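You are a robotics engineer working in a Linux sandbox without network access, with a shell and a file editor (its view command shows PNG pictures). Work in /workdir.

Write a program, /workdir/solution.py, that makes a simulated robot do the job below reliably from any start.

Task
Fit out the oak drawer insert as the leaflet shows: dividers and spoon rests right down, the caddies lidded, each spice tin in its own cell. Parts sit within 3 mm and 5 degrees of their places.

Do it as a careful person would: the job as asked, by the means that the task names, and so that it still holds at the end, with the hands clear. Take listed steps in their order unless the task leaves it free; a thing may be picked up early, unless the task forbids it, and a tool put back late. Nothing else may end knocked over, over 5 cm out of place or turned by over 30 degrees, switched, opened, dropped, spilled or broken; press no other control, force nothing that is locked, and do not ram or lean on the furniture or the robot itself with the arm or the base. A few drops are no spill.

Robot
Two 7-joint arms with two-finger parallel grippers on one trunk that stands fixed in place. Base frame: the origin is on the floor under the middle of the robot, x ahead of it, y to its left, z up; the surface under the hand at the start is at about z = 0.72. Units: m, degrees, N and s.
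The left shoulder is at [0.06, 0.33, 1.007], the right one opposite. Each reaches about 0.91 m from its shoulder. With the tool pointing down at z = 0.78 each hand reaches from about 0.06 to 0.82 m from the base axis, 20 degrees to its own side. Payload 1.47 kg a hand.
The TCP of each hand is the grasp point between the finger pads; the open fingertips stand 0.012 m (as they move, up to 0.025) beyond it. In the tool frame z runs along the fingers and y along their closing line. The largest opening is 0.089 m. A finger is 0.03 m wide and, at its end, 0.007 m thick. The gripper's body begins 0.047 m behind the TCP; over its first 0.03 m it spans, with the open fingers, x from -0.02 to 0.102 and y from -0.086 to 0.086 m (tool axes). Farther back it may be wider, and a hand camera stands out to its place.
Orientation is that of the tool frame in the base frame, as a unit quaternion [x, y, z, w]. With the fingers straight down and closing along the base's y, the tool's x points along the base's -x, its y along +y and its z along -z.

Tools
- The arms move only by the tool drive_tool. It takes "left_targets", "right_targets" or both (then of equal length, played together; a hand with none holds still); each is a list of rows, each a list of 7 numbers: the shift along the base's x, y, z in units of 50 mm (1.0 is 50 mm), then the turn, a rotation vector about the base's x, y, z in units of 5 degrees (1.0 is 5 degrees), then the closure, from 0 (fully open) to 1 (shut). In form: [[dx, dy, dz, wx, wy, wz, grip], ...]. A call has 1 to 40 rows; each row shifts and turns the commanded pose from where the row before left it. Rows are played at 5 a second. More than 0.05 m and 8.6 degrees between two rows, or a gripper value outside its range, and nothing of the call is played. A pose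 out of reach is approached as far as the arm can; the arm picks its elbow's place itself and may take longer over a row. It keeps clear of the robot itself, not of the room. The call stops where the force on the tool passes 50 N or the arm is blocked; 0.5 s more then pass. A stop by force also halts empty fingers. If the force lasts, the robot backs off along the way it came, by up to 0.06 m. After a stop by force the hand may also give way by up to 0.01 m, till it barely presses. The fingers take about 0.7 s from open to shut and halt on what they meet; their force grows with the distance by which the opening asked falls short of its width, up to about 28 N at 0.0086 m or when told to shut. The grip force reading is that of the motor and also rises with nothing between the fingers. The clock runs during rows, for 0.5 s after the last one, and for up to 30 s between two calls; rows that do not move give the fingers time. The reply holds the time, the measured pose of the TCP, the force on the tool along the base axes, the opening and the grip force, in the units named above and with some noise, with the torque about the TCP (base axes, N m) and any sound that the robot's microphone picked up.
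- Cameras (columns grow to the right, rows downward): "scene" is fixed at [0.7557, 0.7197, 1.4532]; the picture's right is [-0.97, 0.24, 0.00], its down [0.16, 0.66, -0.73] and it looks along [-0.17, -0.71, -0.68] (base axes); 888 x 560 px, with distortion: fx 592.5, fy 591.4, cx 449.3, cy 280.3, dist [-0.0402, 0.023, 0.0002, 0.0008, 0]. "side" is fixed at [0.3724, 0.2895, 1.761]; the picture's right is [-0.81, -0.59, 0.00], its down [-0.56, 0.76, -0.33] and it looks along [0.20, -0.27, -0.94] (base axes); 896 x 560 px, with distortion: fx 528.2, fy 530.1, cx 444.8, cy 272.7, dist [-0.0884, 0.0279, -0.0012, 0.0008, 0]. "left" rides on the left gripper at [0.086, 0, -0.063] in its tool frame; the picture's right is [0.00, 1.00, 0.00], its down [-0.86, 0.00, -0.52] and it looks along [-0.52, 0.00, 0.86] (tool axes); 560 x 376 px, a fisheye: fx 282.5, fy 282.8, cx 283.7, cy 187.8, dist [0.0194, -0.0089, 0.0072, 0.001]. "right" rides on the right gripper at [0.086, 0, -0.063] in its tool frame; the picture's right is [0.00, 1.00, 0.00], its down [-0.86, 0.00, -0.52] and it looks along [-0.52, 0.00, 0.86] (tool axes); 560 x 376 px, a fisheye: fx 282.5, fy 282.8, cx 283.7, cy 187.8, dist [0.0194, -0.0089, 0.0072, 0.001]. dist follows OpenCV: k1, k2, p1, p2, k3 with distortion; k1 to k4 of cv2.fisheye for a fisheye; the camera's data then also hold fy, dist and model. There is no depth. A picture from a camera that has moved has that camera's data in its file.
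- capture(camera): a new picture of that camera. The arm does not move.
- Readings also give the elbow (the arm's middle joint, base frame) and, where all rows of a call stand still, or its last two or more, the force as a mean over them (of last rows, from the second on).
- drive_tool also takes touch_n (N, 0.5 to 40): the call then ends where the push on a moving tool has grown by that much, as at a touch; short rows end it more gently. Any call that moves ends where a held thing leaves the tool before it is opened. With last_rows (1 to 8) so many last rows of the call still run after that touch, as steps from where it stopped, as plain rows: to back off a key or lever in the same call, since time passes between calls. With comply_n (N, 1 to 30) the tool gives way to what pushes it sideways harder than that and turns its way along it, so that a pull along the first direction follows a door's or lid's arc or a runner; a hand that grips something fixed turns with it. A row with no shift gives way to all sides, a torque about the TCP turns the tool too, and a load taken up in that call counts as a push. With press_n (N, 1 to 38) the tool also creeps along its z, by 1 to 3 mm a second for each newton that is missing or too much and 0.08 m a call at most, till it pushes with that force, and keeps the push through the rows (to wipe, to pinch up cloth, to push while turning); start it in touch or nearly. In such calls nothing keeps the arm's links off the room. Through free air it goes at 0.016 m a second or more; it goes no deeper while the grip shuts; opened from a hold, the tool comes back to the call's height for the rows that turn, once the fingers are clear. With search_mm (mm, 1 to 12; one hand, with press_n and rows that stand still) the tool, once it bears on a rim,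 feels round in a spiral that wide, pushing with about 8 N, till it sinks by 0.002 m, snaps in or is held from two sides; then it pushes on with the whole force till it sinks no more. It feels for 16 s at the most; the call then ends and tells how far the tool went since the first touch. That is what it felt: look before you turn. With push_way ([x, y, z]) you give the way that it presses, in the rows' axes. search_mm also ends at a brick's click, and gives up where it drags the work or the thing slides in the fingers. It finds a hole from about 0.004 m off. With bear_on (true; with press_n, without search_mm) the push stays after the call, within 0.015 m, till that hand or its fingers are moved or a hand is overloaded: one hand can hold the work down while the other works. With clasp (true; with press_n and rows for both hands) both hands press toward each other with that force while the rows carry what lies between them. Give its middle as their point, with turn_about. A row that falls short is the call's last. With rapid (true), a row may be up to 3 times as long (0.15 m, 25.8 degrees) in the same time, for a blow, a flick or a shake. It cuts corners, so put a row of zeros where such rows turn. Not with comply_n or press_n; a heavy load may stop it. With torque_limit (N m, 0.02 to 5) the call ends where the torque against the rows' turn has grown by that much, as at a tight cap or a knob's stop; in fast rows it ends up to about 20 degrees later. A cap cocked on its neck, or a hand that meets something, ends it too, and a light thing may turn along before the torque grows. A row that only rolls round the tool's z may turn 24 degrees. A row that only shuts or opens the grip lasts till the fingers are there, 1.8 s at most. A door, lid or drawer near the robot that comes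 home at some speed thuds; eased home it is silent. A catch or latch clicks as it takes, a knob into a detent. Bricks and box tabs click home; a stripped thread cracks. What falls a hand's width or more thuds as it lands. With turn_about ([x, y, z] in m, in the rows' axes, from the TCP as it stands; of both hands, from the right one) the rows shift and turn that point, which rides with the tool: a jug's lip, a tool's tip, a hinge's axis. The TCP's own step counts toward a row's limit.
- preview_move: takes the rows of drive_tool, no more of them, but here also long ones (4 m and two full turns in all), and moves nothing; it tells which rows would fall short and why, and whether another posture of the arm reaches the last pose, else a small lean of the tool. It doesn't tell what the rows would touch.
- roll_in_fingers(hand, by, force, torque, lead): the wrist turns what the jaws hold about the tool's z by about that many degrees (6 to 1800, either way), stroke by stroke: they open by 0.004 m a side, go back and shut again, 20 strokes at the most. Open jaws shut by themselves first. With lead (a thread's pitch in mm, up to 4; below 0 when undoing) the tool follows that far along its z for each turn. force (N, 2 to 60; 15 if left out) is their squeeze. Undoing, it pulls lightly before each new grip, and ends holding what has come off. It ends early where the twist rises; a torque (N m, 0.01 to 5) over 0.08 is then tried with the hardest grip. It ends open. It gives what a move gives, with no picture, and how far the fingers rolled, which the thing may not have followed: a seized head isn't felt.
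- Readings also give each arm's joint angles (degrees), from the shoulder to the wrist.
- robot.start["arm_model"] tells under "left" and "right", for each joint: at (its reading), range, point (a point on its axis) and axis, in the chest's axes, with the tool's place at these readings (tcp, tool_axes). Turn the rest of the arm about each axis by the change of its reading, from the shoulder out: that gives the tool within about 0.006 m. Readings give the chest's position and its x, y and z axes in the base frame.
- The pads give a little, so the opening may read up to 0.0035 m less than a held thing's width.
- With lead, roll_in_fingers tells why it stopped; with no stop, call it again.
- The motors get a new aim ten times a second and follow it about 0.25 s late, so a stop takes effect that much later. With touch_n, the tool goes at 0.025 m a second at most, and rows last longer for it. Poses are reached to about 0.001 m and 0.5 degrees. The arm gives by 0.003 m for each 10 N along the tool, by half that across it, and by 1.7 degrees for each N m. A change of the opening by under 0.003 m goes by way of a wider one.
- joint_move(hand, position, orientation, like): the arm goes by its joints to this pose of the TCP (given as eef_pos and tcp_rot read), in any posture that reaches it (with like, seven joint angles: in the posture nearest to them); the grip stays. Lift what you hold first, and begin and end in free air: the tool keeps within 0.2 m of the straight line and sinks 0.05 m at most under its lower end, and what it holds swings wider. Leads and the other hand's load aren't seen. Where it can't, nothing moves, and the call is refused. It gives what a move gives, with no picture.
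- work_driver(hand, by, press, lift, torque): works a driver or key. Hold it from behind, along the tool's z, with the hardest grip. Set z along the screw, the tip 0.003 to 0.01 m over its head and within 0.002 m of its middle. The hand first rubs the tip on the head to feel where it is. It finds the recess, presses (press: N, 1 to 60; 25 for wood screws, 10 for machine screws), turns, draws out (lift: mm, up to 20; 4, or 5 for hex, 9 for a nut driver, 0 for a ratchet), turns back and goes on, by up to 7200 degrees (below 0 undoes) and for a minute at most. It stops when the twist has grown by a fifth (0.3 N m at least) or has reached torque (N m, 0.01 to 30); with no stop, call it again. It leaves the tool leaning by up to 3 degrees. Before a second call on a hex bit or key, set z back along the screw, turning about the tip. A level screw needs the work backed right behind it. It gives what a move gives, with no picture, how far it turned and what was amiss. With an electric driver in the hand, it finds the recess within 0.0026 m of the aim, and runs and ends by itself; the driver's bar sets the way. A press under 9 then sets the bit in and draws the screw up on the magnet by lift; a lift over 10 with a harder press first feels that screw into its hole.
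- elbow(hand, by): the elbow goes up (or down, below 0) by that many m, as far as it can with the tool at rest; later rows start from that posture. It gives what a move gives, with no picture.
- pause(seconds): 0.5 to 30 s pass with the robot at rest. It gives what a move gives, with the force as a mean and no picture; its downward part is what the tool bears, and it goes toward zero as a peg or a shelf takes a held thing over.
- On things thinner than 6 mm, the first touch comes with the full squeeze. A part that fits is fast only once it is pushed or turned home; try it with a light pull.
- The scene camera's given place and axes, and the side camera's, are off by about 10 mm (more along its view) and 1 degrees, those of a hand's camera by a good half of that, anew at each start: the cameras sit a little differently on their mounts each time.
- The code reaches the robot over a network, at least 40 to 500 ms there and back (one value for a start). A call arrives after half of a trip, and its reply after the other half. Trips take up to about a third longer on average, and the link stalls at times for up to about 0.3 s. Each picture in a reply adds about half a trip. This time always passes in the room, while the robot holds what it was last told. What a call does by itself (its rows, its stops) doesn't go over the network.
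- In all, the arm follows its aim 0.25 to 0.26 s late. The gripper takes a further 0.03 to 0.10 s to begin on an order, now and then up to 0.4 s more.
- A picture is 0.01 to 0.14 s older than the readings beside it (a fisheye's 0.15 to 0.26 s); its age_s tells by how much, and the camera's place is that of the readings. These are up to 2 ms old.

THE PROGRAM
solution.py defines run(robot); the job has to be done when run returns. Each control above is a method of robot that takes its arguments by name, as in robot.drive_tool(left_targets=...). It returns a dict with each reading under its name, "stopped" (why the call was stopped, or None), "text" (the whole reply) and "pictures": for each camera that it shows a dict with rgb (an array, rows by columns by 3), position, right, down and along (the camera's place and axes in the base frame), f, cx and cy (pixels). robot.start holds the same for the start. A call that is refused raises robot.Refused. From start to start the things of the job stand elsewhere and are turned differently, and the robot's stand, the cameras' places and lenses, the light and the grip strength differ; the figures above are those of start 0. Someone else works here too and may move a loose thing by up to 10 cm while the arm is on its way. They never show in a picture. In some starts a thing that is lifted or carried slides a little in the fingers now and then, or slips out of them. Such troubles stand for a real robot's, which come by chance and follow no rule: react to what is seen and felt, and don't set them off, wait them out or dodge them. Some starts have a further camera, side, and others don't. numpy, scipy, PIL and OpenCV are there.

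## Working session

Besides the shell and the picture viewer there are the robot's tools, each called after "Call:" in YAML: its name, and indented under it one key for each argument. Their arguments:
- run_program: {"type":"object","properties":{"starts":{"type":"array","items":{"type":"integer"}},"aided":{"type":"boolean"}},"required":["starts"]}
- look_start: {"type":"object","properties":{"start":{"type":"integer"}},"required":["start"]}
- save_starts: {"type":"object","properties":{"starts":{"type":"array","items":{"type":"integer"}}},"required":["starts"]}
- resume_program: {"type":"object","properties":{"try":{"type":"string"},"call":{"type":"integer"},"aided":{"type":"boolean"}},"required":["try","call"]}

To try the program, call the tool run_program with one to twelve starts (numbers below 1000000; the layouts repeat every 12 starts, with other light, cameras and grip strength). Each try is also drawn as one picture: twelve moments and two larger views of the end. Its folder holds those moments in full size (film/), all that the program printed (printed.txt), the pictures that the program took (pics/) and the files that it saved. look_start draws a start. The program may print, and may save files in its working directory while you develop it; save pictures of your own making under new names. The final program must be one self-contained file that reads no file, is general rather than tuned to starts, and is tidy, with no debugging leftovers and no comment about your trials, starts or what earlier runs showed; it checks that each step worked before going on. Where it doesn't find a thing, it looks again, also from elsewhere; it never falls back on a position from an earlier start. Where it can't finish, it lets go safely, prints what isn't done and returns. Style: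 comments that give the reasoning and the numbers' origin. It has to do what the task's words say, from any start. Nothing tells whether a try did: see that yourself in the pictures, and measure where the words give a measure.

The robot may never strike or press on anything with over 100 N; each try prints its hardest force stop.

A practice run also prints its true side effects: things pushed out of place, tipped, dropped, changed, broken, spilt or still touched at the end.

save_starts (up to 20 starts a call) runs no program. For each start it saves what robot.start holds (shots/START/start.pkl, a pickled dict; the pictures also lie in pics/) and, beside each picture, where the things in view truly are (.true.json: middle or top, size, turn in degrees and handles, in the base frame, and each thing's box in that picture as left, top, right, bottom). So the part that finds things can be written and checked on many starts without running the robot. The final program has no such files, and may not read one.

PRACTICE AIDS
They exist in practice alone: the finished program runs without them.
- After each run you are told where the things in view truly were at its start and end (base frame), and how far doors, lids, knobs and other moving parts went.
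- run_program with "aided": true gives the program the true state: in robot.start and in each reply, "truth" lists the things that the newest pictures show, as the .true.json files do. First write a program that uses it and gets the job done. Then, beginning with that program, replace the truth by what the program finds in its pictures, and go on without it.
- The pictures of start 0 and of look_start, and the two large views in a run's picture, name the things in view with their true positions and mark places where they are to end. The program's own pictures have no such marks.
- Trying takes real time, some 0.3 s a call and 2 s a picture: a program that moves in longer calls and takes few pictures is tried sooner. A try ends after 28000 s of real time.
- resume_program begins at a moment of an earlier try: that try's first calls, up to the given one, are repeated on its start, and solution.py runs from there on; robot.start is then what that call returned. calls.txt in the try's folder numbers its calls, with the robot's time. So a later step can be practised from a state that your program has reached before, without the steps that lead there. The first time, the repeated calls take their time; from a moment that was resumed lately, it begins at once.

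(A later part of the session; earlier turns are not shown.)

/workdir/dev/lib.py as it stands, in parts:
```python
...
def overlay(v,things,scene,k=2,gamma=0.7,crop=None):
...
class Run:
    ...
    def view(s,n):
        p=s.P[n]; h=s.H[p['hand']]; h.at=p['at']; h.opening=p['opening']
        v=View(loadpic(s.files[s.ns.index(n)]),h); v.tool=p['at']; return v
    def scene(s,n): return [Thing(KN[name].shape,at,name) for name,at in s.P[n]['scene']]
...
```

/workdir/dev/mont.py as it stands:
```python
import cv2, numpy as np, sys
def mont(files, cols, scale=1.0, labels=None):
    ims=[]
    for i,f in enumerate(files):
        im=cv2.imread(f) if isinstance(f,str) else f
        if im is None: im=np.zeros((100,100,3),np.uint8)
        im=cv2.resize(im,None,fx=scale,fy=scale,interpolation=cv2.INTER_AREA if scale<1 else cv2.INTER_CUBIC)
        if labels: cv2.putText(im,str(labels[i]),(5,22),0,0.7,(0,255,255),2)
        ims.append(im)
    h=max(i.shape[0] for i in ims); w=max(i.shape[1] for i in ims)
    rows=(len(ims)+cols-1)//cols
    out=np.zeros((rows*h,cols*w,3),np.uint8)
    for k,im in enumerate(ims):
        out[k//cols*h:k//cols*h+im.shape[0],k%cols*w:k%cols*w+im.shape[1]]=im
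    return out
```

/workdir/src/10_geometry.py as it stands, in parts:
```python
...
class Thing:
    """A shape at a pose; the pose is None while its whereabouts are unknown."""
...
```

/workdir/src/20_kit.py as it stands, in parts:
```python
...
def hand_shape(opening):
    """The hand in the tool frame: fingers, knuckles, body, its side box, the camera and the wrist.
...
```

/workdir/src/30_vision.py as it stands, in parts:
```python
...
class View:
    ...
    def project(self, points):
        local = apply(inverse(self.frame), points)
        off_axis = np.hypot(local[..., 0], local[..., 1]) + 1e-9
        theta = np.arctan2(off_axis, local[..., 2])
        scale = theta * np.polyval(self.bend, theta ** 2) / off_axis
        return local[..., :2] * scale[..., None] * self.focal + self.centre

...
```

Call:
run_program:
  starts: [23,24,25,26,27,28,29,30,31,32,33,34]

```text
start 23: the program ran to its end; ended at 1466 s after 792 calls; force stops 0; side effects: none; picture: runs/015_start23/film.png
truly, at the start (base frame, m): oak drawer insert middle [0.571, -0.001, 0.748], turned -81.0 degrees; long divider middle [0.75, -0.01, 0.747], turned -90.0 degrees; cross divider middle [0.615, 0.29, 0.747], turned 0.0 degrees; long divider middle [0.792, -0.01, 0.747], turned -90.0 degrees; cross divider middle [0.615, 0.246, 0.747], turned 0.0 degrees; spoon rest middle [0.454, 0.272, 0.745], turned 33.0 degrees; spoon rest middle [0.625, 0.372, 0.745], turned 17.0 degrees; spoon rest middle [0.757, 0.39, 0.745], turned -22.0 degrees; pepper tin middle [0.402, -0.307, 0.751], turned -93.0 degrees; paprika tin middle [0.611, -0.292, 0.751], turned -102.0 degrees; thyme tin middle [0.524, -0.373, 0.751], turned -117.0 degrees; curry tin middle [0.5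, -0.28, 0.751], turned -77.0 degrees; walnut caddy middle [0.696, -0.294, 0.749], turned -90.0 degrees; caddy lid middle [0.787, -0.28, 0.733], turned -87.0 degrees; walnut caddy middle [0.635, -0.401, 0.749], turned -88.0 degrees; caddy lid middle [0.75, -0.399, 0.733], turned -91.0 degrees
truly, at the end (base frame, m): oak drawer insert middle [0.571, -0.001, 0.748], turned -81.0 degrees; long divider middle [0.538, -0.007, 0.754], turned -81.0 degrees; cross divider middle [0.58, -0.056, 0.754], turned 9.0 degrees; long divider middle [0.606, 0.004, 0.754], turned -81.0 degrees; cross divider middle [0.592, -0.124, 0.754], turned 9.0 degrees; spoon rest middle [0.625, 0.103, 0.751], turned 9.0 degrees; spoon rest middle [0.557, 0.093, 0.751], turned 9.0 degrees; spoon rest middle [0.488, 0.081, 0.751], turned 9.0 degrees; pepper tin middle [0.586, -0.09, 0.763], turned -92.0 degrees; paprika tin middle [0.597, -0.158, 0.763], turned -97.0 degrees; thyme tin middle [0.518, -0.101, 0.763], turned -121.0 degrees; curry tin middle [0.53, -0.169, 0.763], turned -71.0 degrees; walnut caddy middle [0.655, -0.079, 0.761], turned -80.0 degrees; caddy lid middle [0.655, -0.08, 0.797], turned -80.0 degrees; walnut caddy middle [0.666, -0.147, 0.761], turned -80.0 degrees; caddy lid middle [0.666, -0.147, 0.797], turned -80.0 degrees
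Mishap: the cross divider doesn't go down
Mishap: the spoon rest has left the fingers
All parts are in their places.

start 24: the program ran to its end; ended at 1452 s after 732 calls; force stops 0; side effects: none; picture: runs/015_start24/film.png
truly, at the start (base frame, m): oak drawer insert middle [0.571, -0.001, 0.748], turned -104.0 degrees; long divider middle [0.75, -0.01, 0.747], turned -90.0 degrees; cross divider middle [0.615, 0.29, 0.747], turned 0.0 degrees; long divider middle [0.792, -0.01, 0.747], turned -90.0 degrees; cross divider middle [0.615, 0.246, 0.747], turned 0.0 degrees; spoon rest middle [0.5, 0.394, 0.745], turned 17.0 degrees; spoon rest middle [0.578, 0.396, 0.745], turned -3.0 degrees; spoon rest middle [0.81, 0.336, 0.745], turned 7.0 degrees; pepper tin middle [0.427, -0.318, 0.751], turned -61.0 degrees; paprika tin middle [0.607, -0.272, 0.751], turned -94.0 degrees; thyme tin middle [0.54, -0.347, 0.751], turned -89.0 degrees; curry tin middle [0.52, -0.273, 0.751], turned -92.0 degrees; walnut caddy middle [0.694, -0.278, 0.749], turned -85.0 degrees; caddy lid middle [0.773, -0.291, 0.733], turned -92.0 degrees; walnut caddy middle [0.633, -0.378, 0.749], turned -102.0 degrees; caddy lid middle [0.738, -0.397, 0.733], turned -102.0 degrees
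truly, at the end (base frame, m): oak drawer insert middle [0.571, -0.001, 0.748], turned -104.0 degrees; long divider middle [0.538, 0.007, 0.754], turned -104.0 degrees; cross divider middle [0.558, -0.055, 0.754], turned -14.0 degrees; long divider middle [0.605, -0.01, 0.754], turned -104.0 degrees; cross divider middle [0.541, -0.122, 0.754], turned -14.0 degrees; spoon rest middle [0.66, 0.073, 0.751], turned -14.0 degrees; spoon rest middle [0.595, 0.09, 0.751], turned -14.0 degrees; spoon rest middle [0.527, 0.107, 0.751], turned -14.0 degrees; pepper tin middle [0.549, -0.088, 0.763], turned -63.0 degrees; paprika tin middle [0.533, -0.154, 0.763], turned -89.0 degrees; thyme tin middle [0.482, -0.072, 0.763], turned -85.0 degrees; curry tin middle [0.466, -0.138, 0.763], turned -89.0 degrees; walnut caddy middle [0.617, -0.106, 0.761], turned -104.0 degrees; caddy lid middle [0.616, -0.107, 0.797], turned -104.0 degrees; walnut caddy middle [0.599, -0.171, 0.761], turned -104.0 degrees; caddy lid middle [0.598, -0.172, 0.797], turned -103.0 degrees
Mishap: the spoon rest has left the fingers
Mishap: the curry tin has left the fingers
All parts are in their places.

start 25: the program ran to its end; ended at 1064 s after 689 calls; force stops 0; side effects: none; picture: runs/015_start25/film.png
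truly, at the start (base frame, m): oak drawer insert middle [0.565, 0.016, 0.748], turned -97.0 degrees; long divider middle [0.75, -0.01, 0.747], turned -90.0 degrees; cross divider middle [0.615, 0.29, 0.747], turned 0.0 degrees; long divider middle [0.792, -0.01, 0.747], turned -90.0 degrees; cross divider middle [0.615, 0.246, 0.747], turned 0.0 degrees; spoon rest middle [0.54, 0.407, 0.745], turned 39.0 degrees; spoon rest middle [0.501, 0.335, 0.745], turned -16.0 degrees; spoon rest middle [0.677, 0.386, 0.745], turned 36.0 degrees; pepper tin middle [0.432, -0.271, 0.751], turned -56.0 degrees; paprika tin middle [0.609, -0.254, 0.751], turned -102.0 degrees; thyme tin middle [0.469, -0.382, 0.751], turned -92.0 degrees; curry tin middle [0.518, -0.293, 0.751], turned -95.0 degrees; walnut caddy middle [0.688, -0.25, 0.749], turned -88.0 degrees; caddy lid middle [0.794, -0.286, 0.733], turned -93.0 degrees; walnut caddy middle [0.697, -0.35, 0.749], turned -101.0 degrees; caddy lid middle [0.728, -0.439, 0.733], turned -101.0 degrees
truly, at the end (base frame, m): oak drawer insert middle [0.565, 0.016, 0.748], turned -97.0 degrees; long divider middle [0.53, 0.02, 0.754], turned -97.0 degrees; cross divider middle [0.559, -0.038, 0.754], turned -7.0 degrees; long divider middle [0.599, 0.012, 0.754], turned -97.0 degrees; cross divider middle [0.551, -0.107, 0.754], turned -7.0 degrees; spoon rest middle [0.575, 0.11, 0.751], turned -6.0 degrees; spoon rest middle [0.644, 0.102, 0.751], turned -6.0 degrees; spoon rest middle [0.506, 0.119, 0.751], turned -6.0 degrees; pepper tin middle [0.555, -0.073, 0.763], turned -47.0 degrees; paprika tin middle [0.548, -0.142, 0.763], turned -99.0 degrees; thyme tin middle [0.487, -0.065, 0.763], turned -95.0 degrees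; curry tin middle [0.478, -0.134, 0.763], turned -90.0 degrees; walnut caddy middle [0.623, -0.081, 0.761], turned -97.0 degrees; caddy lid middle [0.623, -0.081, 0.797], turned -96.0 degrees; walnut caddy middle [0.616, -0.149, 0.761], turned -96.0 degrees; caddy lid middle [0.617, -0.15, 0.797], turned -96.0 degrees
Mishap: the pepper tin isn't where it was
All parts are in their places.

start 26: the program ran to its end; ended at 1178 s after 731 calls; force stops 0; side effects: none; picture: runs/015_start26/film.png
truly, at the start (base frame, m): oak drawer insert middle [0.551, 0.01, 0.748], turned -100.0 degrees; long divider middle [0.75, -0.01, 0.747], turned -90.0 degrees; cross divider middle [0.615, 0.29, 0.747], turned 0.0 degrees; long divider middle [0.792, -0.01, 0.747], turned -90.0 degrees; cross divider middle [0.615, 0.246, 0.747], turned 0.0 degrees; spoon rest middle [0.457, 0.275, 0.745], turned -10.0 degrees; spoon rest middle [0.527, 0.333, 0.745], turned 19.0 degrees; spoon rest middle [0.609, 0.372, 0.745], turned -23.0 degrees; pepper tin middle [0.418, -0.333, 0.751], turned -53.0 degrees; paprika tin middle [0.613, -0.262, 0.751], turned -96.0 degrees; thyme tin middle [0.579, -0.389, 0.751], turned -116.0 degrees; curry tin middle [0.534, -0.269, 0.751], turned -97.0 degrees; walnut caddy middle [0.689, -0.278, 0.749], turned -91.0 degrees; caddy lid middle [0.781, -0.264, 0.733], turned -95.0 degrees; walnut caddy middle [0.674, -0.359, 0.749], turned -106.0 degrees; caddy lid middle [0.686, -0.457, 0.733], turned -122.0 degrees
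truly, at the end (base frame, m): oak drawer insert middle [0.551, 0.01, 0.748], turned -100.0 degrees; long divider middle [0.517, 0.015, 0.754], turned -100.0 degrees; cross divider middle [0.542, -0.044, 0.754], turned -10.0 degrees; long divider middle [0.585, 0.004, 0.754], turned -100.0 degrees; cross divider middle [0.53, -0.113, 0.754], turned -10.0 degrees; spoon rest middle [0.636, 0.091, 0.751], turned -10.0 degrees; spoon rest middle [0.568, 0.103, 0.751], turned -10.0 degrees; spoon rest middle [0.499, 0.114, 0.751], turned -10.0 degrees; pepper tin middle [0.537, -0.078, 0.763], turned -54.0 degrees; paprika tin middle [0.525, -0.147, 0.763], turned -100.0 degrees; thyme tin middle [0.467, -0.067, 0.763], turned -120.0 degrees; curry tin middle [0.457, -0.135, 0.763], turned -96.0 degrees; walnut caddy middle [0.606, -0.091, 0.761], turned -100.0 degrees; caddy lid middle [0.606, -0.091, 0.797], turned -100.0 degrees; walnut caddy middle [0.594, -0.157, 0.761], turned -100.0 degrees; caddy lid middle [0.595, -0.157, 0.797], turned -100.0 degrees
Mishap: the spoon rest has left the fingers
Mishap: the caddy isn't where it was
All parts are in their places.

start 27: the program ran to its end; ended at 1363 s after 757 calls; force stops 0; side effects: none; picture: runs/015_start27/film.png
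truly, at the start (base frame, m): oak drawer insert middle [0.577, -0.004, 0.748], turned -85.0 degrees; long divider middle [0.75, -0.01, 0.747], turned -90.0 degrees; cross divider middle [0.615, 0.29, 0.747], turned 0.0 degrees; long divider middle [0.792, -0.01, 0.747], turned -90.0 degrees; cross divider middle [0.615, 0.246, 0.747], turned 0.0 degrees; spoon rest middle [0.506, 0.365, 0.745], turned -27.0 degrees; spoon rest middle [0.606, 0.367, 0.745], turned -24.0 degrees; spoon rest middle [0.768, 0.377, 0.745], turned -11.0 degrees; pepper tin middle [0.429, -0.314, 0.751], turned -128.0 degrees; paprika tin middle [0.608, -0.29, 0.751], turned -107.0 degrees; thyme tin middle [0.547, -0.387, 0.751], turned -54.0 degrees; curry tin middle [0.523, -0.275, 0.751], turned -90.0 degrees; walnut caddy middle [0.692, -0.291, 0.749], turned -91.0 degrees; caddy lid middle [0.776, -0.257, 0.733], turned -103.0 degrees; walnut caddy middle [0.648, -0.377, 0.749], turned -74.0 degrees; caddy lid middle [0.743, -0.401, 0.733], turned -74.0 degrees
truly, at the end (base frame, m): oak drawer insert middle [0.577, -0.004, 0.748], turned -85.0 degrees; long divider middle [0.542, -0.006, 0.754], turned -85.0 degrees; cross divider middle [0.581, -0.058, 0.754], turned 5.0 degrees; long divider middle [0.611, -0.001, 0.754], turned -85.0 degrees; cross divider middle [0.587, -0.128, 0.754], turned 5.0 degrees; spoon rest middle [0.639, 0.097, 0.751], turned 5.0 degrees; spoon rest middle [0.568, 0.091, 0.751], turned 5.0 degrees; spoon rest middle [0.501, 0.085, 0.751], turned 5.0 degrees; pepper tin middle [0.585, -0.092, 0.763], turned -125.0 degrees; paprika tin middle [0.59, -0.161, 0.763], turned -102.0 degrees; thyme tin middle [0.517, -0.098, 0.763], turned -53.0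 degrees; curry tin middle [0.521, -0.166, 0.763], turned -91.0 degrees; walnut caddy middle [0.655, -0.087, 0.761], turned -85.0 degrees; caddy lid middle [0.655, -0.087, 0.797], turned -85.0 degrees; walnut caddy middle [0.658, -0.156, 0.761], turned -86.0 degrees; caddy lid middle [0.658, -0.156, 0.797], turned -86.0 degrees
Mishap: the spoon rest doesn't go down
Mishap: the fingers met something by the paprika tin
All parts are in their places.

start 28: the program ran to its end; ended at 1270 s after 743 calls; force stops 0; side effects: none; picture: runs/015_start28/film.png
truly, at the start (base frame, m): oak drawer insert middle [0.555, -0.005, 0.748], turned -104.0 degrees; long divider middle [0.75, -0.01, 0.747], turned -90.0 degrees; cross divider middle [0.615, 0.29, 0.747], turned 0.0 degrees; long divider middle [0.792, -0.01, 0.747], turned -90.0 degrees; cross divider middle [0.615, 0.246, 0.747], turned 0.0 degrees; spoon rest middle [0.5, 0.367, 0.745], turned -26.0 degrees; spoon rest middle [0.598, 0.361, 0.745], turned 18.0 degrees; spoon rest middle [0.72, 0.334, 0.745], turned -29.0 degrees; pepper tin middle [0.403, -0.326, 0.751], turned -91.0 degrees; paprika tin middle [0.594, -0.292, 0.751], turned -94.0 degrees; thyme tin middle [0.508, -0.387, 0.751], turned -83.0 degrees; curry tin middle [0.51, -0.294, 0.751], turned -83.0 degrees; walnut caddy middle [0.674, -0.293, 0.749], turned -93.0 degrees; caddy lid middle [0.773, -0.258, 0.733], turned -94.0 degrees; walnut caddy middle [0.63, -0.4, 0.749], turned -86.0 degrees; caddy lid middle [0.777, -0.36, 0.733], turned -121.0 degrees
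truly, at the end (base frame, m): oak drawer insert middle [0.555, -0.005, 0.748], turned -104.0 degrees; long divider middle [0.522, 0.003, 0.754], turned -104.0 degrees; cross divider middle [0.541, -0.058, 0.754], turned -14.0 degrees; long divider middle [0.588, -0.014, 0.754], turned -104.0 degrees; cross divider middle [0.524, -0.125, 0.754], turned -14.0 degrees; spoon rest middle [0.645, 0.069, 0.751], turned -14.0 degrees; spoon rest middle [0.578, 0.087, 0.751], turned -14.0 degrees; spoon rest middle [0.512, 0.103, 0.751], turned -14.0 degrees; pepper tin middle [0.532, -0.092, 0.763], turned -98.0 degrees; paprika tin middle [0.516, -0.159, 0.763], turned -99.0 degrees; thyme tin middle [0.466, -0.074, 0.763], turned -84.0 degrees; curry tin middle [0.449, -0.141, 0.763], turned -85.0 degrees; walnut caddy middle [0.601, -0.108, 0.761], turned -105.0 degrees; caddy lid middle [0.601, -0.108, 0.797], turned -105.0 degrees; walnut caddy middle [0.583, -0.174, 0.761], turned -14.0 degrees; caddy lid middle [0.583, -0.175, 0.797], turned -105.0 degrees
Mishap: the spoon rest doesn't go down
All parts are in their places.

start 29: the program ran to its end; ended at 1124 s after 624 calls; force stops 0; side effects: none; picture: runs/015_start29/film.png
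truly, at the start (base frame, m): oak drawer insert middle [0.548, 0.003, 0.748], turned -97.0 degrees; long divider middle [0.75, -0.01, 0.747], turned -90.0 degrees; cross divider middle [0.615, 0.29, 0.747], turned 0.0 degrees; long divider middle [0.792, -0.01, 0.747], turned -90.0 degrees; cross divider middle [0.615, 0.246, 0.747], turned 0.0 degrees; spoon rest middle [0.506, 0.391, 0.745], turned -11.0 degrees; spoon rest middle [0.634, 0.396, 0.745], turned -12.0 degrees; spoon rest middle [0.771, 0.315, 0.745], turned 21.0 degrees; pepper tin middle [0.387, -0.356, 0.751], turned -83.0 degrees; paprika tin middle [0.603, -0.264, 0.751], turned -81.0 degrees; thyme tin middle [0.542, -0.398, 0.751], turned -61.0 degrees; curry tin middle [0.476, -0.269, 0.751], turned -93.0 degrees; walnut caddy middle [0.692, -0.282, 0.749], turned -109.0 degrees; caddy lid middle [0.776, -0.268, 0.733], turned -85.0 degrees; walnut caddy middle [0.668, -0.411, 0.749], turned -61.0 degrees; caddy lid middle [0.761, -0.392, 0.733], turned -81.0 degrees
truly, at the end (base frame, m): oak drawer insert middle [0.548, 0.003, 0.748], turned -97.0 degrees; long divider middle [0.514, 0.007, 0.754], turned -97.0 degrees; cross divider middle [0.542, -0.052, 0.754], turned -7.0 degrees; long divider middle [0.582, -0.001, 0.754], turned -97.0 degrees; cross divider middle [0.533, -0.12, 0.754], turned -7.0 degrees; spoon rest middle [0.628, 0.088, 0.751], turned -7.0 degrees; spoon rest middle [0.561, 0.097, 0.751], turned -7.0 degrees; spoon rest middle [0.492, 0.105, 0.751], turned -7.0 degrees; pepper tin middle [0.537, -0.085, 0.763], turned -80.0 degrees; paprika tin middle [0.528, -0.154, 0.763], turned -84.0 degrees; thyme tin middle [0.468, -0.076, 0.763], turned -57.0 degrees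; curry tin middle [0.46, -0.145, 0.763], turned -90.0 degrees; walnut caddy middle [0.607, -0.094, 0.761], turned -97.0 degrees; caddy lid middle [0.607, -0.094, 0.797], turned -97.0 degrees; walnut caddy middle [0.598, -0.162, 0.761], turned -7.0 degrees; caddy lid middle [0.597, -0.161, 0.797], turned -97.0 degrees
All parts are in their places.

start 30: the program ran to its end; ended at 1154 s after 666 calls; force stops 0; side effects: none; picture: runs/015_start30/film.png
truly, at the start (base frame, m): oak drawer insert middle [0.591, 0.012, 0.748], turned -83.0 degrees; long divider middle [0.75, -0.01, 0.747], turned -90.0 degrees; cross divider middle [0.615, 0.29, 0.747], turned 0.0 degrees; long divider middle [0.792, -0.01, 0.747], turned -90.0 degrees; cross divider middle [0.615, 0.246, 0.747], turned 0.0 degrees; spoon rest middle [0.483, 0.337, 0.745], turned -31.0 degrees; spoon rest middle [0.56, 0.33, 0.745], turned 3.0 degrees; spoon rest middle [0.693, 0.416, 0.745], turned 14.0 degrees; pepper tin middle [0.432, -0.251, 0.751], turned -83.0 degrees; paprika tin middle [0.596, -0.277, 0.751], turned -90.0 degrees; thyme tin middle [0.594, -0.376, 0.751], turned -123.0 degrees; curry tin middle [0.522, -0.279, 0.751], turned -85.0 degrees; walnut caddy middle [0.696, -0.263, 0.749], turned -93.0 degrees; caddy lid middle [0.79, -0.261, 0.733], turned -82.0 degrees; walnut caddy middle [0.688, -0.357, 0.749], turned -92.0 degrees; caddy lid middle [0.777, -0.389, 0.733], turned -92.0 degrees
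truly, at the end (base frame, m): oak drawer insert middle [0.591, 0.012, 0.748], turned -83.0 degrees; long divider middle [0.557, 0.008, 0.754], turned -83.0 degrees; cross divider middle [0.598, -0.043, 0.754], turned 7.0 degrees; long divider middle [0.626, 0.016, 0.754], turned -83.0 degrees; cross divider middle [0.607, -0.111, 0.754], turned 7.0 degrees; spoon rest middle [0.648, 0.114, 0.751], turned 7.0 degrees; spoon rest middle [0.581, 0.106, 0.751], turned 7.0 degrees; spoon rest middle [0.511, 0.098, 0.751], turned 7.0 degrees; pepper tin middle [0.602, -0.077, 0.763], turned -82.0 degrees; paprika tin middle [0.61, -0.145, 0.763], turned -74.0 degrees; thyme tin middle [0.535, -0.085, 0.763], turned -120.0 degrees; curry tin middle [0.542, -0.154, 0.763], turned -80.0 degrees; walnut caddy middle [0.671, -0.07, 0.761], turned -83.0 degrees; caddy lid middle [0.671, -0.07, 0.797], turned -83.0 degrees; walnut caddy middle [0.679, -0.137, 0.761], turned -84.0 degrees; caddy lid middle [0.679, -0.136, 0.797], turned -83.0 degrees
Mishap: the lid isn't seen in its place
All parts are in their places.

start 31: the program ran to its end; ended at 1038 s after 664 calls; force stops 0; side effects: none; picture: runs/015_start31/film.png
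truly, at the start (base frame, m): oak drawer insert middle [0.581, 0.005, 0.748], turned -98.0 degrees; long divider middle [0.75, -0.01, 0.747], turned -90.0 degrees; cross divider middle [0.615, 0.29, 0.747], turned 0.0 degrees; long divider middle [0.792, -0.01, 0.747], turned -90.0 degrees; cross divider middle [0.615, 0.246, 0.747], turned 0.0 degrees; spoon rest middle [0.434, 0.364, 0.745], turned -28.0 degrees; spoon rest middle [0.558, 0.356, 0.745], turned 37.0 degrees; spoon rest middle [0.806, 0.361, 0.745], turned 1.0 degrees; pepper tin middle [0.426, -0.352, 0.751], turned -67.0 degrees; paprika tin middle [0.619, -0.284, 0.751], turned -89.0 degrees; thyme tin middle [0.509, -0.395, 0.751], turned -98.0 degrees; curry tin middle [0.478, -0.26, 0.751], turned -100.0 degrees; walnut caddy middle [0.696, -0.282, 0.749], turned -95.0 degrees; caddy lid middle [0.777, -0.256, 0.733], turned -96.0 degrees; walnut caddy middle [0.674, -0.416, 0.749], turned -92.0 degrees; caddy lid middle [0.758, -0.412, 0.733], turned -82.0 degrees
truly, at the end (base frame, m): oak drawer insert middle [0.581, 0.005, 0.748], turned -98.0 degrees; long divider middle [0.547, 0.01, 0.754], turned -98.0 degrees; cross divider middle [0.574, -0.05, 0.754], turned -8.0 degrees; long divider middle [0.615, 0.0, 0.754], turned -98.0 degrees; cross divider middle [0.564, -0.118, 0.754], turned -8.0 degrees; spoon rest middle [0.662, 0.089, 0.751], turned -8.0 degrees; spoon rest middle [0.594, 0.098, 0.751], turned -8.0 degrees; spoon rest middle [0.526, 0.109, 0.751], turned -8.0 degrees; pepper tin middle [0.569, -0.084, 0.763], turned -66.0 degrees; paprika tin middle [0.561, -0.152, 0.763], turned -87.0 degrees; thyme tin middle [0.502, -0.074, 0.763], turned -94.0 degrees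; curry tin middle [0.491, -0.142, 0.763], turned -100.0 degrees; walnut caddy middle [0.638, -0.094, 0.761], turned -98.0 degrees; caddy lid middle [0.639, -0.094, 0.797], turned -98.0 degrees; walnut caddy middle [0.628, -0.161, 0.761], turned -98.0 degrees; caddy lid middle [0.629, -0.162, 0.797], turned -98.0 degrees
All parts are in their places.

start 32: the program ran to its end; ended at 1020 s after 627 calls; force stops 0; side effects: none; picture: runs/015_start32/film.png
truly, at the start (base frame, m): oak drawer insert middle [0.6, -0.01, 0.748], turned -95.0 degrees; long divider middle [0.75, -0.01, 0.747], turned -90.0 degrees; cross divider middle [0.615, 0.29, 0.747], turned 0.0 degrees; long divider middle [0.792, -0.01, 0.747], turned -90.0 degrees; cross divider middle [0.615, 0.246, 0.747], turned 0.0 degrees; spoon rest middle [0.546, 0.353, 0.745], turned 28.0 degrees; spoon rest middle [0.628, 0.368, 0.745], turned -1.0 degrees; spoon rest middle [0.625, 0.426, 0.745], turned -32.0 degrees; pepper tin middle [0.424, -0.337, 0.751], turned -71.0 degrees; paprika tin middle [0.606, -0.265, 0.751], turned -84.0 degrees; thyme tin middle [0.516, -0.371, 0.751], turned -64.0 degrees; curry tin middle [0.513, -0.285, 0.751], turned -87.0 degrees; walnut caddy middle [0.685, -0.265, 0.749], turned -87.0 degrees; caddy lid middle [0.783, -0.275, 0.733], turned -83.0 degrees; walnut caddy middle [0.61, -0.405, 0.749], turned -62.0 degrees; caddy lid middle [0.762, -0.414, 0.733], turned -91.0 degrees
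truly, at the end (base frame, m): oak drawer insert middle [0.6, -0.01, 0.748], turned -95.0 degrees; long divider middle [0.566, -0.007, 0.754], turned -95.0 degrees; cross divider middle [0.596, -0.065, 0.754], turned -5.0 degrees; long divider middle [0.635, -0.013, 0.754], turned -95.0 degrees; cross divider middle [0.589, -0.133, 0.754], turned -5.0 degrees; spoon rest middle [0.677, 0.078, 0.751], turned -5.0 degrees; spoon rest middle [0.61, 0.084, 0.751], turned -5.0 degrees; spoon rest middle [0.54, 0.09, 0.751], turned -5.0 degrees; pepper tin middle [0.593, -0.1, 0.763], turned -64.0 degrees; paprika tin middle [0.587, -0.168, 0.763], turned -77.0 degrees; thyme tin middle [0.523, -0.093, 0.763], turned -65.0 degrees; curry tin middle [0.518, -0.162, 0.763], turned -92.0 degrees; walnut caddy middle [0.662, -0.105, 0.761], turned -95.0 degrees; caddy lid middle [0.662, -0.105, 0.797], turned -95.0 degrees; walnut caddy middle [0.655, -0.174, 0.761], turned -5.0 degrees; caddy lid middle [0.655, -0.174, 0.797], turned -95.0 degrees
All parts are in their places.

start 33: the program ran to its end; ended at 1056 s after 617 calls; force stops 0; side effects: none; picture: runs/015_start33/film.png
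truly, at the start (base frame, m): oak drawer insert middle [0.549, -0.022, 0.748], turned -94.0 degrees; long divider middle [0.75, -0.01, 0.747], turned -90.0 degrees; cross divider middle [0.615, 0.29, 0.747], turned 0.0 degrees; long divider middle [0.792, -0.01, 0.747], turned -90.0 degrees; cross divider middle [0.615, 0.246, 0.747], turned 0.0 degrees; spoon rest middle [0.424, 0.354, 0.745], turned 37.0 degrees; spoon rest middle [0.573, 0.392, 0.745], turned 9.0 degrees; spoon rest middle [0.726, 0.394, 0.745], turned -18.0 degrees; pepper tin middle [0.508, -0.41, 0.751], turned -79.0 degrees; paprika tin middle [0.596, -0.281, 0.751], turned -99.0 degrees; thyme tin middle [0.606, -0.406, 0.751], turned -89.0 degrees; curry tin middle [0.425, -0.282, 0.751], turned -111.0 degrees; walnut caddy middle [0.705, -0.288, 0.749], turned -82.0 degrees; caddy lid middle [0.791, -0.286, 0.733], turned -95.0 degrees; walnut caddy middle [0.687, -0.397, 0.749], turned -79.0 degrees; caddy lid middle [0.781, -0.37, 0.733], turned -87.0 degrees
truly, at the end (base frame, m): oak drawer insert middle [0.549, -0.022, 0.748], turned -94.0 degrees; long divider middle [0.515, -0.019, 0.754], turned -94.0 degrees; cross divider middle [0.546, -0.077, 0.754], turned -3.0 degrees; long divider middle [0.583, -0.024, 0.754], turned -94.0 degrees; cross divider middle [0.541, -0.145, 0.754], turned -4.0 degrees; spoon rest middle [0.624, 0.068, 0.751], turned -3.0 degrees; spoon rest middle [0.555, 0.072, 0.751], turned -4.0 degrees; spoon rest middle [0.487, 0.077, 0.751], turned -4.0 degrees; pepper tin middle [0.544, -0.11, 0.763], turned -86.0 degrees; paprika tin middle [0.539, -0.18, 0.763], turned -93.0 degrees; thyme tin middle [0.473, -0.107, 0.763], turned -86.0 degrees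; curry tin middle [0.471, -0.175, 0.763], turned -112.0 degrees; walnut caddy middle [0.613, -0.114, 0.761], turned -93.0 degrees; caddy lid middle [0.613, -0.115, 0.797], turned -93.0 degrees; walnut caddy middle [0.609, -0.183, 0.761], turned -4.0 degrees; caddy lid middle [0.609, -0.183, 0.797], turned -94.0 degrees
All parts are in their places.

start 34: the program ran to its end; ended at 1073 s after 636 calls; force stops 0; side effects: none; picture: runs/015_start34/film.png
truly, at the start (base frame, m): oak drawer insert middle [0.546, -0.017, 0.748], turned -94.0 degrees; long divider middle [0.75, -0.01, 0.747], turned -90.0 degrees; cross divider middle [0.615, 0.29, 0.747], turned 0.0 degrees; long divider middle [0.792, -0.01, 0.747], turned -90.0 degrees; cross divider middle [0.615, 0.246, 0.747], turned 0.0 degrees; spoon rest middle [0.451, 0.379, 0.745], turned -38.0 degrees; spoon rest middle [0.575, 0.404, 0.745], turned -2.0 degrees; spoon rest middle [0.791, 0.232, 0.745], turned 36.0 degrees; pepper tin middle [0.492, -0.374, 0.751], turned -93.0 degrees; paprika tin middle [0.616, -0.284, 0.751], turned -88.0 degrees; thyme tin middle [0.602, -0.379, 0.751], turned -120.0 degrees; curry tin middle [0.446, -0.271, 0.751], turned -88.0 degrees; walnut caddy middle [0.702, -0.292, 0.749], turned -94.0 degrees; caddy lid middle [0.781, -0.287, 0.733], turned -88.0 degrees; walnut caddy middle [0.695, -0.373, 0.749], turned -90.0 degrees; caddy lid middle [0.781, -0.393, 0.733], turned -105.0 degrees
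truly, at the end (base frame, m): oak drawer insert middle [0.546, -0.017, 0.748], turned -94.0 degrees; long divider middle [0.512, -0.014, 0.754], turned -94.0 degrees; cross divider middle [0.543, -0.071, 0.754], turned -4.0 degrees; long divider middle [0.581, -0.019, 0.754], turned -94.0 degrees; cross divider middle [0.538, -0.14, 0.754], turned -4.0 degrees; spoon rest middle [0.622, 0.072, 0.751], turned -4.0 degrees; spoon rest middle [0.553, 0.077, 0.751], turned -4.0 degrees; spoon rest middle [0.485, 0.082, 0.751], turned -4.0 degrees; pepper tin middle [0.541, -0.105, 0.763], turned -89.0 degrees; paprika tin middle [0.536, -0.174, 0.763], turned -94.0 degrees; thyme tin middle [0.472, -0.102, 0.763], turned -130.0 degrees; curry tin middle [0.467, -0.17, 0.763], turned -95.0 degrees; walnut caddy middle [0.608, -0.11, 0.761], turned -94.0 degrees; caddy lid middle [0.607, -0.11, 0.797], turned -94.0 degrees; walnut caddy middle [0.604, -0.179, 0.761], turned -94.0 degrees; caddy lid middle [0.604, -0.179, 0.797], turned -94.0 degrees
All parts are in their places.
```

```bash
cd /workdir; ls runs/015_start23; grep -l "truly" -r runs/015_start23 | head; ./lg 015 23 'step 2' 170 'step 4' | cut -c1-170 | head -50
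```

```text
calls.txt
film
film.png
log.txt
pics
pics.pkl
printed.txt
solution.py
runs/015_start23/solution.py
c183 ==== step 2 cross divider
c183 accept cross divider [370.48 9.24] [ 83. 361. -6.6]
c183 plan cross divider 7.2 8 {'left': ([ 0. 0. -8.] [-2. 0. 47.])}
c187 confirm cross divider 0.91 [-0.12 -0.15 -0.01 0 -0 -0.03]
c195 confirm insert 0.89 [-0.46 0.03 -0.02 0 -0 0.01]
c199 hand fit 0.76 2.2 [-0.3 -0. 0.7 0. 0.7 -0. ]
c202 lowered True 0.3 [0.6 0.21 -0.21 -0.11 -0.3 -0.02] [[ 0.7 0.1 -0.4]]
c207 measure cross divider 0.87 [0.4 -0.25 0 0 -0 -0.05]
c207 accept cross divider [0.47 0.05] [ 0.4 -0.3 0. ]
c207 ==== step 3 cross divider
c207 accept cross divider [347.39 9.23] [ 90.7 335.3 -6.7]
c207 plan cross divider 6.2 8 {'left': ([ 0. 0. -0.] [ 0. -0. 47.])}
c214 confirm cross divider 0.79 [-0.45 -0.44 0.01 0 0 -0.09]
c223 confirm insert 0.84 [0.21 -0.13 -0.05 -0 -0 -0.05]
c227 hand fit 0.75 0.6 [-0.1 -0. 0.2 0. 0.2 -0. ]
c230 lowered True 41.1 [0.33 0.24 41.08 -0.03 0 -0.11] [[ 0.  -0.1 0.1]]
c231 lowered True 36.9 [-0.57 0.14 36.88 -0.03 0 -0.11] [[-0.1 -0.4 -0.7]]
c232 lowered True 27.8 [-0.99 0.14 27.58 0.09 -0.1 0.01] [[-4.4 1.  1.5]]
c233 lowered True 28.05 [-0.81 0.15 27.38 0.34 -0.31 0.01] [[-3.8 1.4 1.2]]
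c236 confirm insert 0.83 [-0.07 0.13 0.04 -0 -0 0.03]
c240 hand fit 0.66 15 [ 3.2 -0. -0.3 -0. 8.1 -0. ]
c243 lowered True 42.39 [0.97 0.13 41.85 0.3 -0.24 -0.01] [[-0.5 0.5 0.6]]
c244 lowered True 41.89 [0.67 0.13 41.35 0.3 -0.24 -0.01] [[-0.2 -0.1 0.6]]
c247 confirm insert 0.8 [0.06 -0.07 0.21 -0 -0 -0.05]
c251 hand fit 0.75 0.5 [-0.1 -0. -0.3 0. -0.1 -0. ]
c255 lowered True 43.5 [-0.24 -0.52 43.31 0.18 -0.07 0.15] [[-0.7 0.5 0.1]]
c256 lowered True 43.2 [-0.34 -0.52 43.01 0.19 -0.07 0.26] [[-0.4 -0.6 -0.3]]
c259 confirm insert 0.81 [-0.35 0.06 0.1 0 -0 0.05]
c263 hand fit 0.76 0.3 [-0.2 -0. 0.1 0. -0.1 0. ]
c274 lowered True 33.25 [1.24 1.22 32.83 -0.18 0.2 0.11] [[3.2 1.  0.3]]
c275 lowered True 25.67 [1.8 1.02 25.61 0.18 0 0.2] [[ 3.2 -0.8 1.3]]
c276 lowered True 25.73 [1.91 0.84 25.5 -0.04 -0.13 0.11] [[3.5 0.5 1.6]]
c279 confirm insert 0.8 [0.49 0.12 -0.09 -0 -0 -0.08]
c283 hand fit 0.69 16.7 [-2.8 0. -1.7 0. -8.1 0. ]
c285 lowered True 42.48 [1.14 0.02 41.88 0.12 -0.32 -0.06] [[ 0.2 -0.2 0.4]]
c286 lowered True 41.38 [2.15 0.01 40.98 0.12 -0.2 -0.06] [[0.3 1.5 0. ]]
c287 lowered True 40.46 [2.25 0.13 39.88 0.01 -0.32 -0.06] [[0.9 0.2 0.5]]
c290 confirm insert 0.85 [-0.26 -0.27 -0.16 -0 -0 0.03]
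c294 hand fit 0.71 4.1 [ 0.7 0. 0.4 0. 2. -0. ]
c297 lowered True 34.77 [0.77 0.16 34.54 -0.2 0.09 0.01] [[-0.2 0.1 -0.5]]
c298 lowered True 33.79 [0.78 0.27 33.53 -0.32 0.08 0.01] [[-0.2 0.2 0.8]]
c299 MISHAP the cross divider doesn't go down
c306 ==== step 3 cross divider
c306 accept cross divider [260.73 80.74] [-180.7 187.7 -11.7]
c306 plan cross divider 7.4 8 {'right': ([90. 0. 0.] [ 0. -0. 47.])}
c312 confirm cross divider 0.85 [0.76 -1.09 0.01 -0 0 -0.24]
c322 confirm insert 0.84 [0.58 -0.21 0.01 0 0 -0.02]
c326 hand fit 0.83 2.2 [ 2.2 0. -0.2 0. 0.1 0. ]
c330 lowered True 0.93 [0.63 0.85 0.77 0.03 0.09 -0.07] [[-0.3 1.9 0.7]]
c335 measure cross divider 0.88 [0.57 -0.07 0 0 -0 -0.04]
```

```bash
cd /workdir; for s in 27 28; do echo "--- $s"; ./lg 015 $s | grep -B22 -A8 "doesn't go down" | grep -v 'confirm insert' | cut -c1-110; done; echo; ./lg 015 27 | grep -B4 -A6 "fingers met" | cut -c1-130; echo; ./lg 015 30 | grep -B8 -A8 "isn't seen" | cut -c1-130
```

```text
--- 27
c260 measure cross divider 0.9 [0.62 -0.32 -0.32 -0.45 -0.06 0.06]
c260 accept cross divider [1.21 0.45] [ 1. -0.8 -0.3]
c260 ==== step 4 spoon rest
c260 accept spoon rest [299.1 32.07] [-108.8 278.5 -6.3]
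c260 plan spoon rest 6.5 19.5 {'left': ([-27. 0. -0.] [-0. 0. 45.])}
c265 confirm spoon rest 0.84 [-0.18 0.07 -0.03 -0 0 0.12]
c278 hand fit 0.2 1.4 [ 0.6 0. 0.2 0. -0.8 -0. ]
c282 lowered True 18.48 [0.04 -0.07 18.45 -0.14 -0.03 -0] [[ 0.  -0.4 1. ]]
c283 lowered True 18.42 [0.21 -0.19 18.25 0.21 -0.24 -0] [[-0.6 0.  0.8]]
c290 hand fit 0.27 1 [0.9 0. 0.2 0. 0.6 0. ]
c294 lowered True 18.28 [-0 -0.39 18.12 0.21 -0.24 0.02] [[-0.7 -0.3 0.8]]
c295 lowered True 18.28 [-0 -0.39 18.12 0.21 -0.24 0.02] [[-0.4 0.5 0.6]]
c302 hand fit 0.25 1.6 [ 0.6 -0. 0.7 -0. -0.7 -0. ]
c308 lowered True 18.45 [0.08 0.33 18.28 -0.24 -0.26 0.01] [[-0.9 0.2 0.4]]
c309 lowered True 18.66 [-0.18 0.32 18.49 -0.38 0.19 0.01] [[-1.1 -0.3 0.1]]
c316 hand fit 0.27 0.9 [ 0.9 0. 0.1 0. 0.2 -0. ]
c324 lowered True 18.39 [-0.13 -0.75 18.27 -0.36 -0.15 -0.12] [[-2.  -0.6 0.5]]
c325 lowered True 18.39 [-0.13 -0.65 18.27 -0.36 -0.15 -0.12] [[ 0.3 -0.1 1.5]]
c326 MISHAP the spoon rest doesn't go down
c337 ==== step 4 spoon rest
c337 accept spoon rest [283.25 31.89] [-272.7 -76.1 -6.3]
c337 plan spoon rest 6.5 19.5 {'left': ([-27. 0. -0.] [-0. 0. 45.])}
c343 confirm spoon rest 0.81 [-0.27 0.35 -0.04 0 0 -0.16]
c355 hand fit 0.38 1.5 [ 0.7 -0. -0.9 -0. 0.8 0. ]
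c357 lowered True -0.45 [0.37 0.51 -0.52 -0.36 -0.01 -0.13] [[-0.2 0.6 0.7]]
c362 measure spoon rest 0.65 [1.4 0.7 -0 -0 0 0.21]
--- 28
c295 confirm spoon rest 0.85 [-0.08 -0.18 -0.04 -0 0 -0.03]
c308 hand fit 0.61 0.6 [-0.2 -0. -0.1 0. 0.5 -0. ]
c314 lowered True -0.29 [-0.13 0.81 -0.34 -0.18 0 0.01] [[-1.1 -0.3 0.3]]
c319 measure spoon rest 0.68 [-0.13 0.69 -0 -0 0 0.24]
c319 accept spoon rest [0.7 0.24] [-0.3 0.6 0. ]
c319 ==== step 6 spoon rest
c319 accept spoon rest [311.5 14.11] [145.5 275.4 -6.4]
c319 plan spoon rest 6.3 19.5 {'left': ([-28. -0. -0.] [-0. 0. 45.])}
c327 confirm spoon rest 0.84 [-0.38 -0.13 -0.02 0 -0 -0.15]
c341 hand fit 0.22 5.6 [ 0.6 -0. 0.2 -0. 5.9 0. ]
c349 hand fit 0.33 5 [ 1. 0. -0.4 0. 5.6 0. ]
c357 hand fit 0.22 1 [-0. -0. 0.5 0. 0.6 -0. ]
c363 lowered True 28.88 [0.46 0.39 28.67 0.24 0.32 0.07] [[-0.2 0.1 -0.1]]
c364 lowered True 28.76 [0.75 0.5 28.57 0.13 0.33 0.19] [[0.  0.2 1.4]]
c371 hand fit 0.22 0.8 [ 0.3 0. 0.6 -0. -0.1 0. ]
c374 lowered True 22.46 [1.14 -0.01 22.4 -0.26 0.03 0.07] [[-1.6 -0.2 0.6]]
c375 lowered True 22.06 [1.34 -0.21 22 -0.26 0.03 0.07] [[0.8 0.1 0.5]]
c376 MISHAP the spoon rest doesn't go down
c390 ==== step 6 spoon rest
c390 accept spoon rest [203.47 14.39] [-142.8 -144.8 -5.6]
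c390 plan spoon rest 6.2 19.5 {'left': ([-29. 0. -0.] [-0. 0. 45.])}
c399 confirm spoon rest 0.83 [-1.01 0.76 -0.05 0 0 -0.08]
c411 hand fit 0.56 0.3 [-0. -0. -0.2 -0. 0.1 -0. ]
c420 lowered True 3.18 [0.79 -1.14 2.99 -0.16 -0.32 0.16] [[0.4 0.3 0.4]]
c421 lowered True 3.29 [0.6 -0.98 3.19 -0.33 0.17 0.04] [[-0.9 1.8 0.3]]

c607 ==== step 12 paprika tin
c607 accept paprika tin [129.86 0.02] [129.2 6.4 -11.6]
c607 plan paprika tin 9.4 56 {'right': ([41. -0. 0.] [-7. -4. 71.])}
c612 confirm paprika tin 0.69 [0.21 -0.42 0.07 -0 0 0.18]
c616 MISHAP the fingers met something by the paprika tin
c616 search paprika tin [ 607. -290. 751.]
c632 confirm insert 0.75 [-0.28 0.58 -0.04 -0 0 -0.03]
c632 hunt 10 paprika tin 0.62 614.9 -347.9 720 yaw 3.6 tilt 0
c632 fallen paprika tin 0.62 614.9 -347.9 720 yaw 3.6 tilt 0
c632 confirm thyme tin 0.56 [-0.13 0.18 -0.03 -0 0 0.14]
c632 confirm curry tin 0.63 [-0.18 -0.16 -0.19 -0 0 1.59]

c444 accept lid [279.4 9.41] [ 68.7 -263.2 -63.7]
c444 plan lid 11 16 {'right': ([ -3. -1. -15.] [ 0. 4. 42.])}
c449 confirm lid 0.62 [-0.27 -0.12 0.01 -0 -0 0.48]
c457 confirm insert 0.7 [-0.01 0.06 -0.06 -0 -0 0.01]
c457 hand fit 0.42 3.2 [-1.9 -0. 1.6 0. -1.5 0.2]
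c459 lowered False -0.85 [0.38 0.27 -1.01 -0.05 -0.24 0.32] [[0.6 0.7 3.3]]
c464 measure lid 0.64 [1.14 -2.38 0 0 0 0.5]
c464 accept lid [2.64 0.5 ] [ 0.9 -2.5 -0. ]
c464 MISHAP the lid isn't seen in its place
c464 search lid [ 679. -139. 796.]
c481 confirm insert 0.72 [0.39 0.17 0.19 -0 -0 0.02]
c481 fallen lid 0.64 679.8 -139.3 783.8 yaw 97.5 tilt 0.2
c481 ==== step 10 lid
c481 accept lid [2.92 0.74] [ 0.8 -2.8 -0.1]
c481 plan lid 10.5 16 {'right': ([ 8. 1. -8.] [ 0. 2. 43.])}
c486 confirm lid 0.6 [-0.26 -0.29 -0.09 -0 -0 -0.25]
c494 confirm insert 0.7 [-0.41 -0.26 -0.1 -0 -0 -0.04]
```

```bash
cd /workdir/dev; cat > w1.py <<'E'
from lib import *
ims=[]
for run,ns in (('015_start27',(278,290,355)),('015_start28',(341,349,357,371))):
    R=Run(run)
    for n in ns:
        k=max(m for m in R.ns if m<=n); v=R.view(k); sc=R.scene(k); kk=max(m for m in R.ns if m<k); tool=R.P[kk]['at']
        part=min([t for t in sc if t.name=='spoon rest'],key=lambda t:np.linalg.norm(t.middle-tool[:3,3])); part.held=True
        ims.append(overlay(v,[part],[t for t in sc if t is not part]+[Thing(hand_shape(19.5),tool)],k=2,gamma=0.6,crop=330))
ims.append(ims[0]*0)
cv2.imwrite('/workdir/view/a.png',np.vstack([np.hstack(ims[:4]),np.hstack(ims[4:])]))
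E
python3 w1.py
```

```text
(no output)
```

View /workdir/view/a.png

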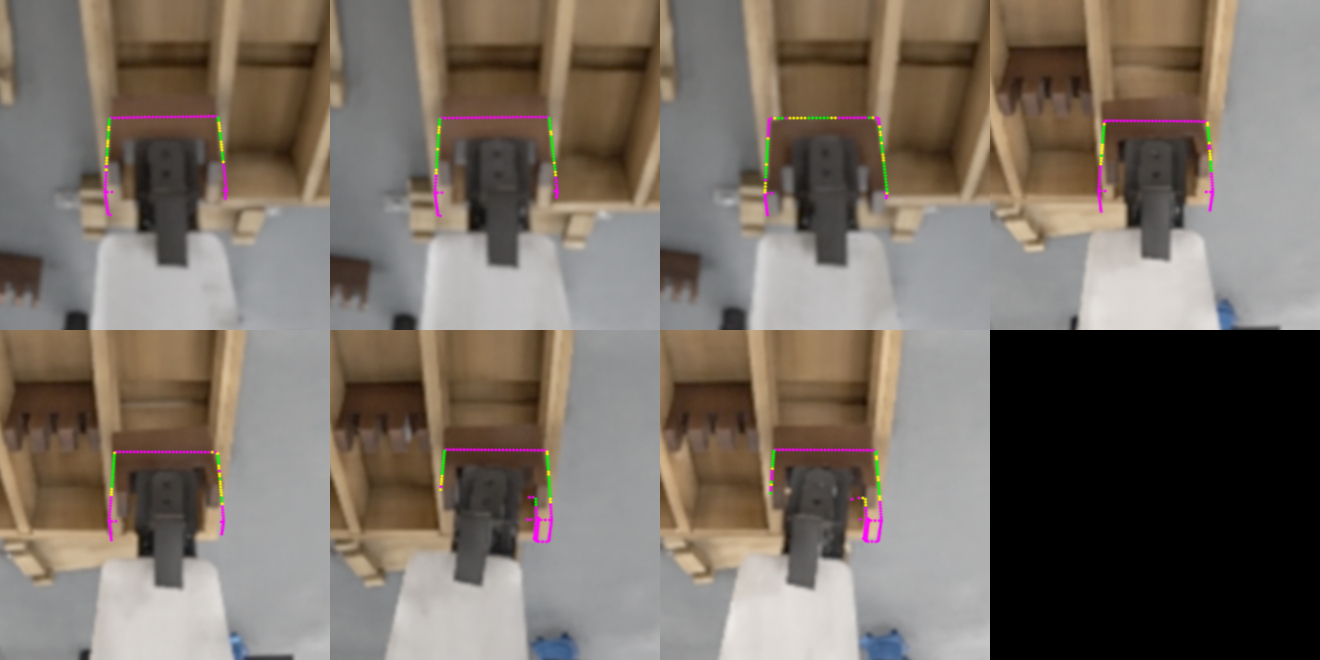

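```bash
cd /workdir/dev; cat > w2.py <<'E'
from lib import *
ims=[]
R=Run('015_start23')
for n in (199,227,240,251,263,283):
    k=max(m for m in R.ns if m<=n); v=R.view(k); sc=R.scene(k); kk=max(m for m in R.ns if m<k); tool=R.P[kk]['at']
    part=min([t for t in sc if t.name=='cross divider'],key=lambda t:np.linalg.norm(t.middle-tool[:3,3])); part.held=True
    ins=[t for t in sc if t.name=='insert'][0]
    im=overlay(v,[part,ins],[t for t in sc if t is not part]+[Thing(hand_shape(8),tool),part],k=2,gamma=0.8)
    c=v.project(part.middle)*2; ims.append(cv2.getRectSubPix(im,(700,330),(float(c[0]),float(c[1])-50)))
cv2.imwrite('/workdir/view/a.png',np.vstack([np.hstack(ims[i:i+2]) for i in (0,2,4)]))
E
python3 w2.py; ../raw 015 23 227 233 l
```

```text
 417.5 c227 > l [578.1, -54.6, 844.6] o8.0/24 F[1, 0, -1] j[1, 60, 46, 193] 
 417.5 c227 hand fit 0.75 0.6 [-0.1 -0. 0.2 0. 0.2 -0. ]
 419.9 c228 > l [581.3, -56.2, 825.8] o8.0/24 F[0, 0, -1] j[1, 58, 47, 188] 
 421.0 c229 > l [580.5, -55.8, 826.0] o8.0/24 F[0, 0, -1] j[1, 58, 46, 190] 
 423.2 c230 > l [580.8, -55.6, 820.1] o8.0/24 F[0, 0, 0] j[1, 58, 46, 190] row 7 (left hand): touch
 423.2 c230 lowered True 41.1 [0.33, 0.24, 41.08, -0.03, 0.0, -0.11] [[ 0. , -0.1, 0.1])]
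 425.5 c231 > l [579.9, -55.7, 815.9] o8.0/24 F[0, 0, -1] j[1, 57, 46, 189] row 7 (left hand): touch
 425.5 c231 lowered True 36.9 [-0.57, 0.14, 36.88, -0.03, 0.0, -0.11] [[-0.1, -0.4, -0.7])]
 428.5 c232 > l [579.4, -55.8, 806.6] o8.0/24 F[-4, 1, 2] j[1, 56, 47, 188] row 10 (left hand): touch
 428.5 c232 lowered True 27.8 [-0.99, 0.14, 27.58, 0.09, -0.1, 0.01] [[-4.4, 1. , 1.5])]
 430.5 c233 > l [579.4, -56.0, 806.4] o8.0/24 F[-4, 1, 1] j[1, 56, 47, 186] row 5 (left hand): touch
 430.5 c233 lowered True 28.05 [-0.81, 0.15, 27.38, 0.34, -0.31, 0.01] [[-3.8, 1.4, 1.2])]
```

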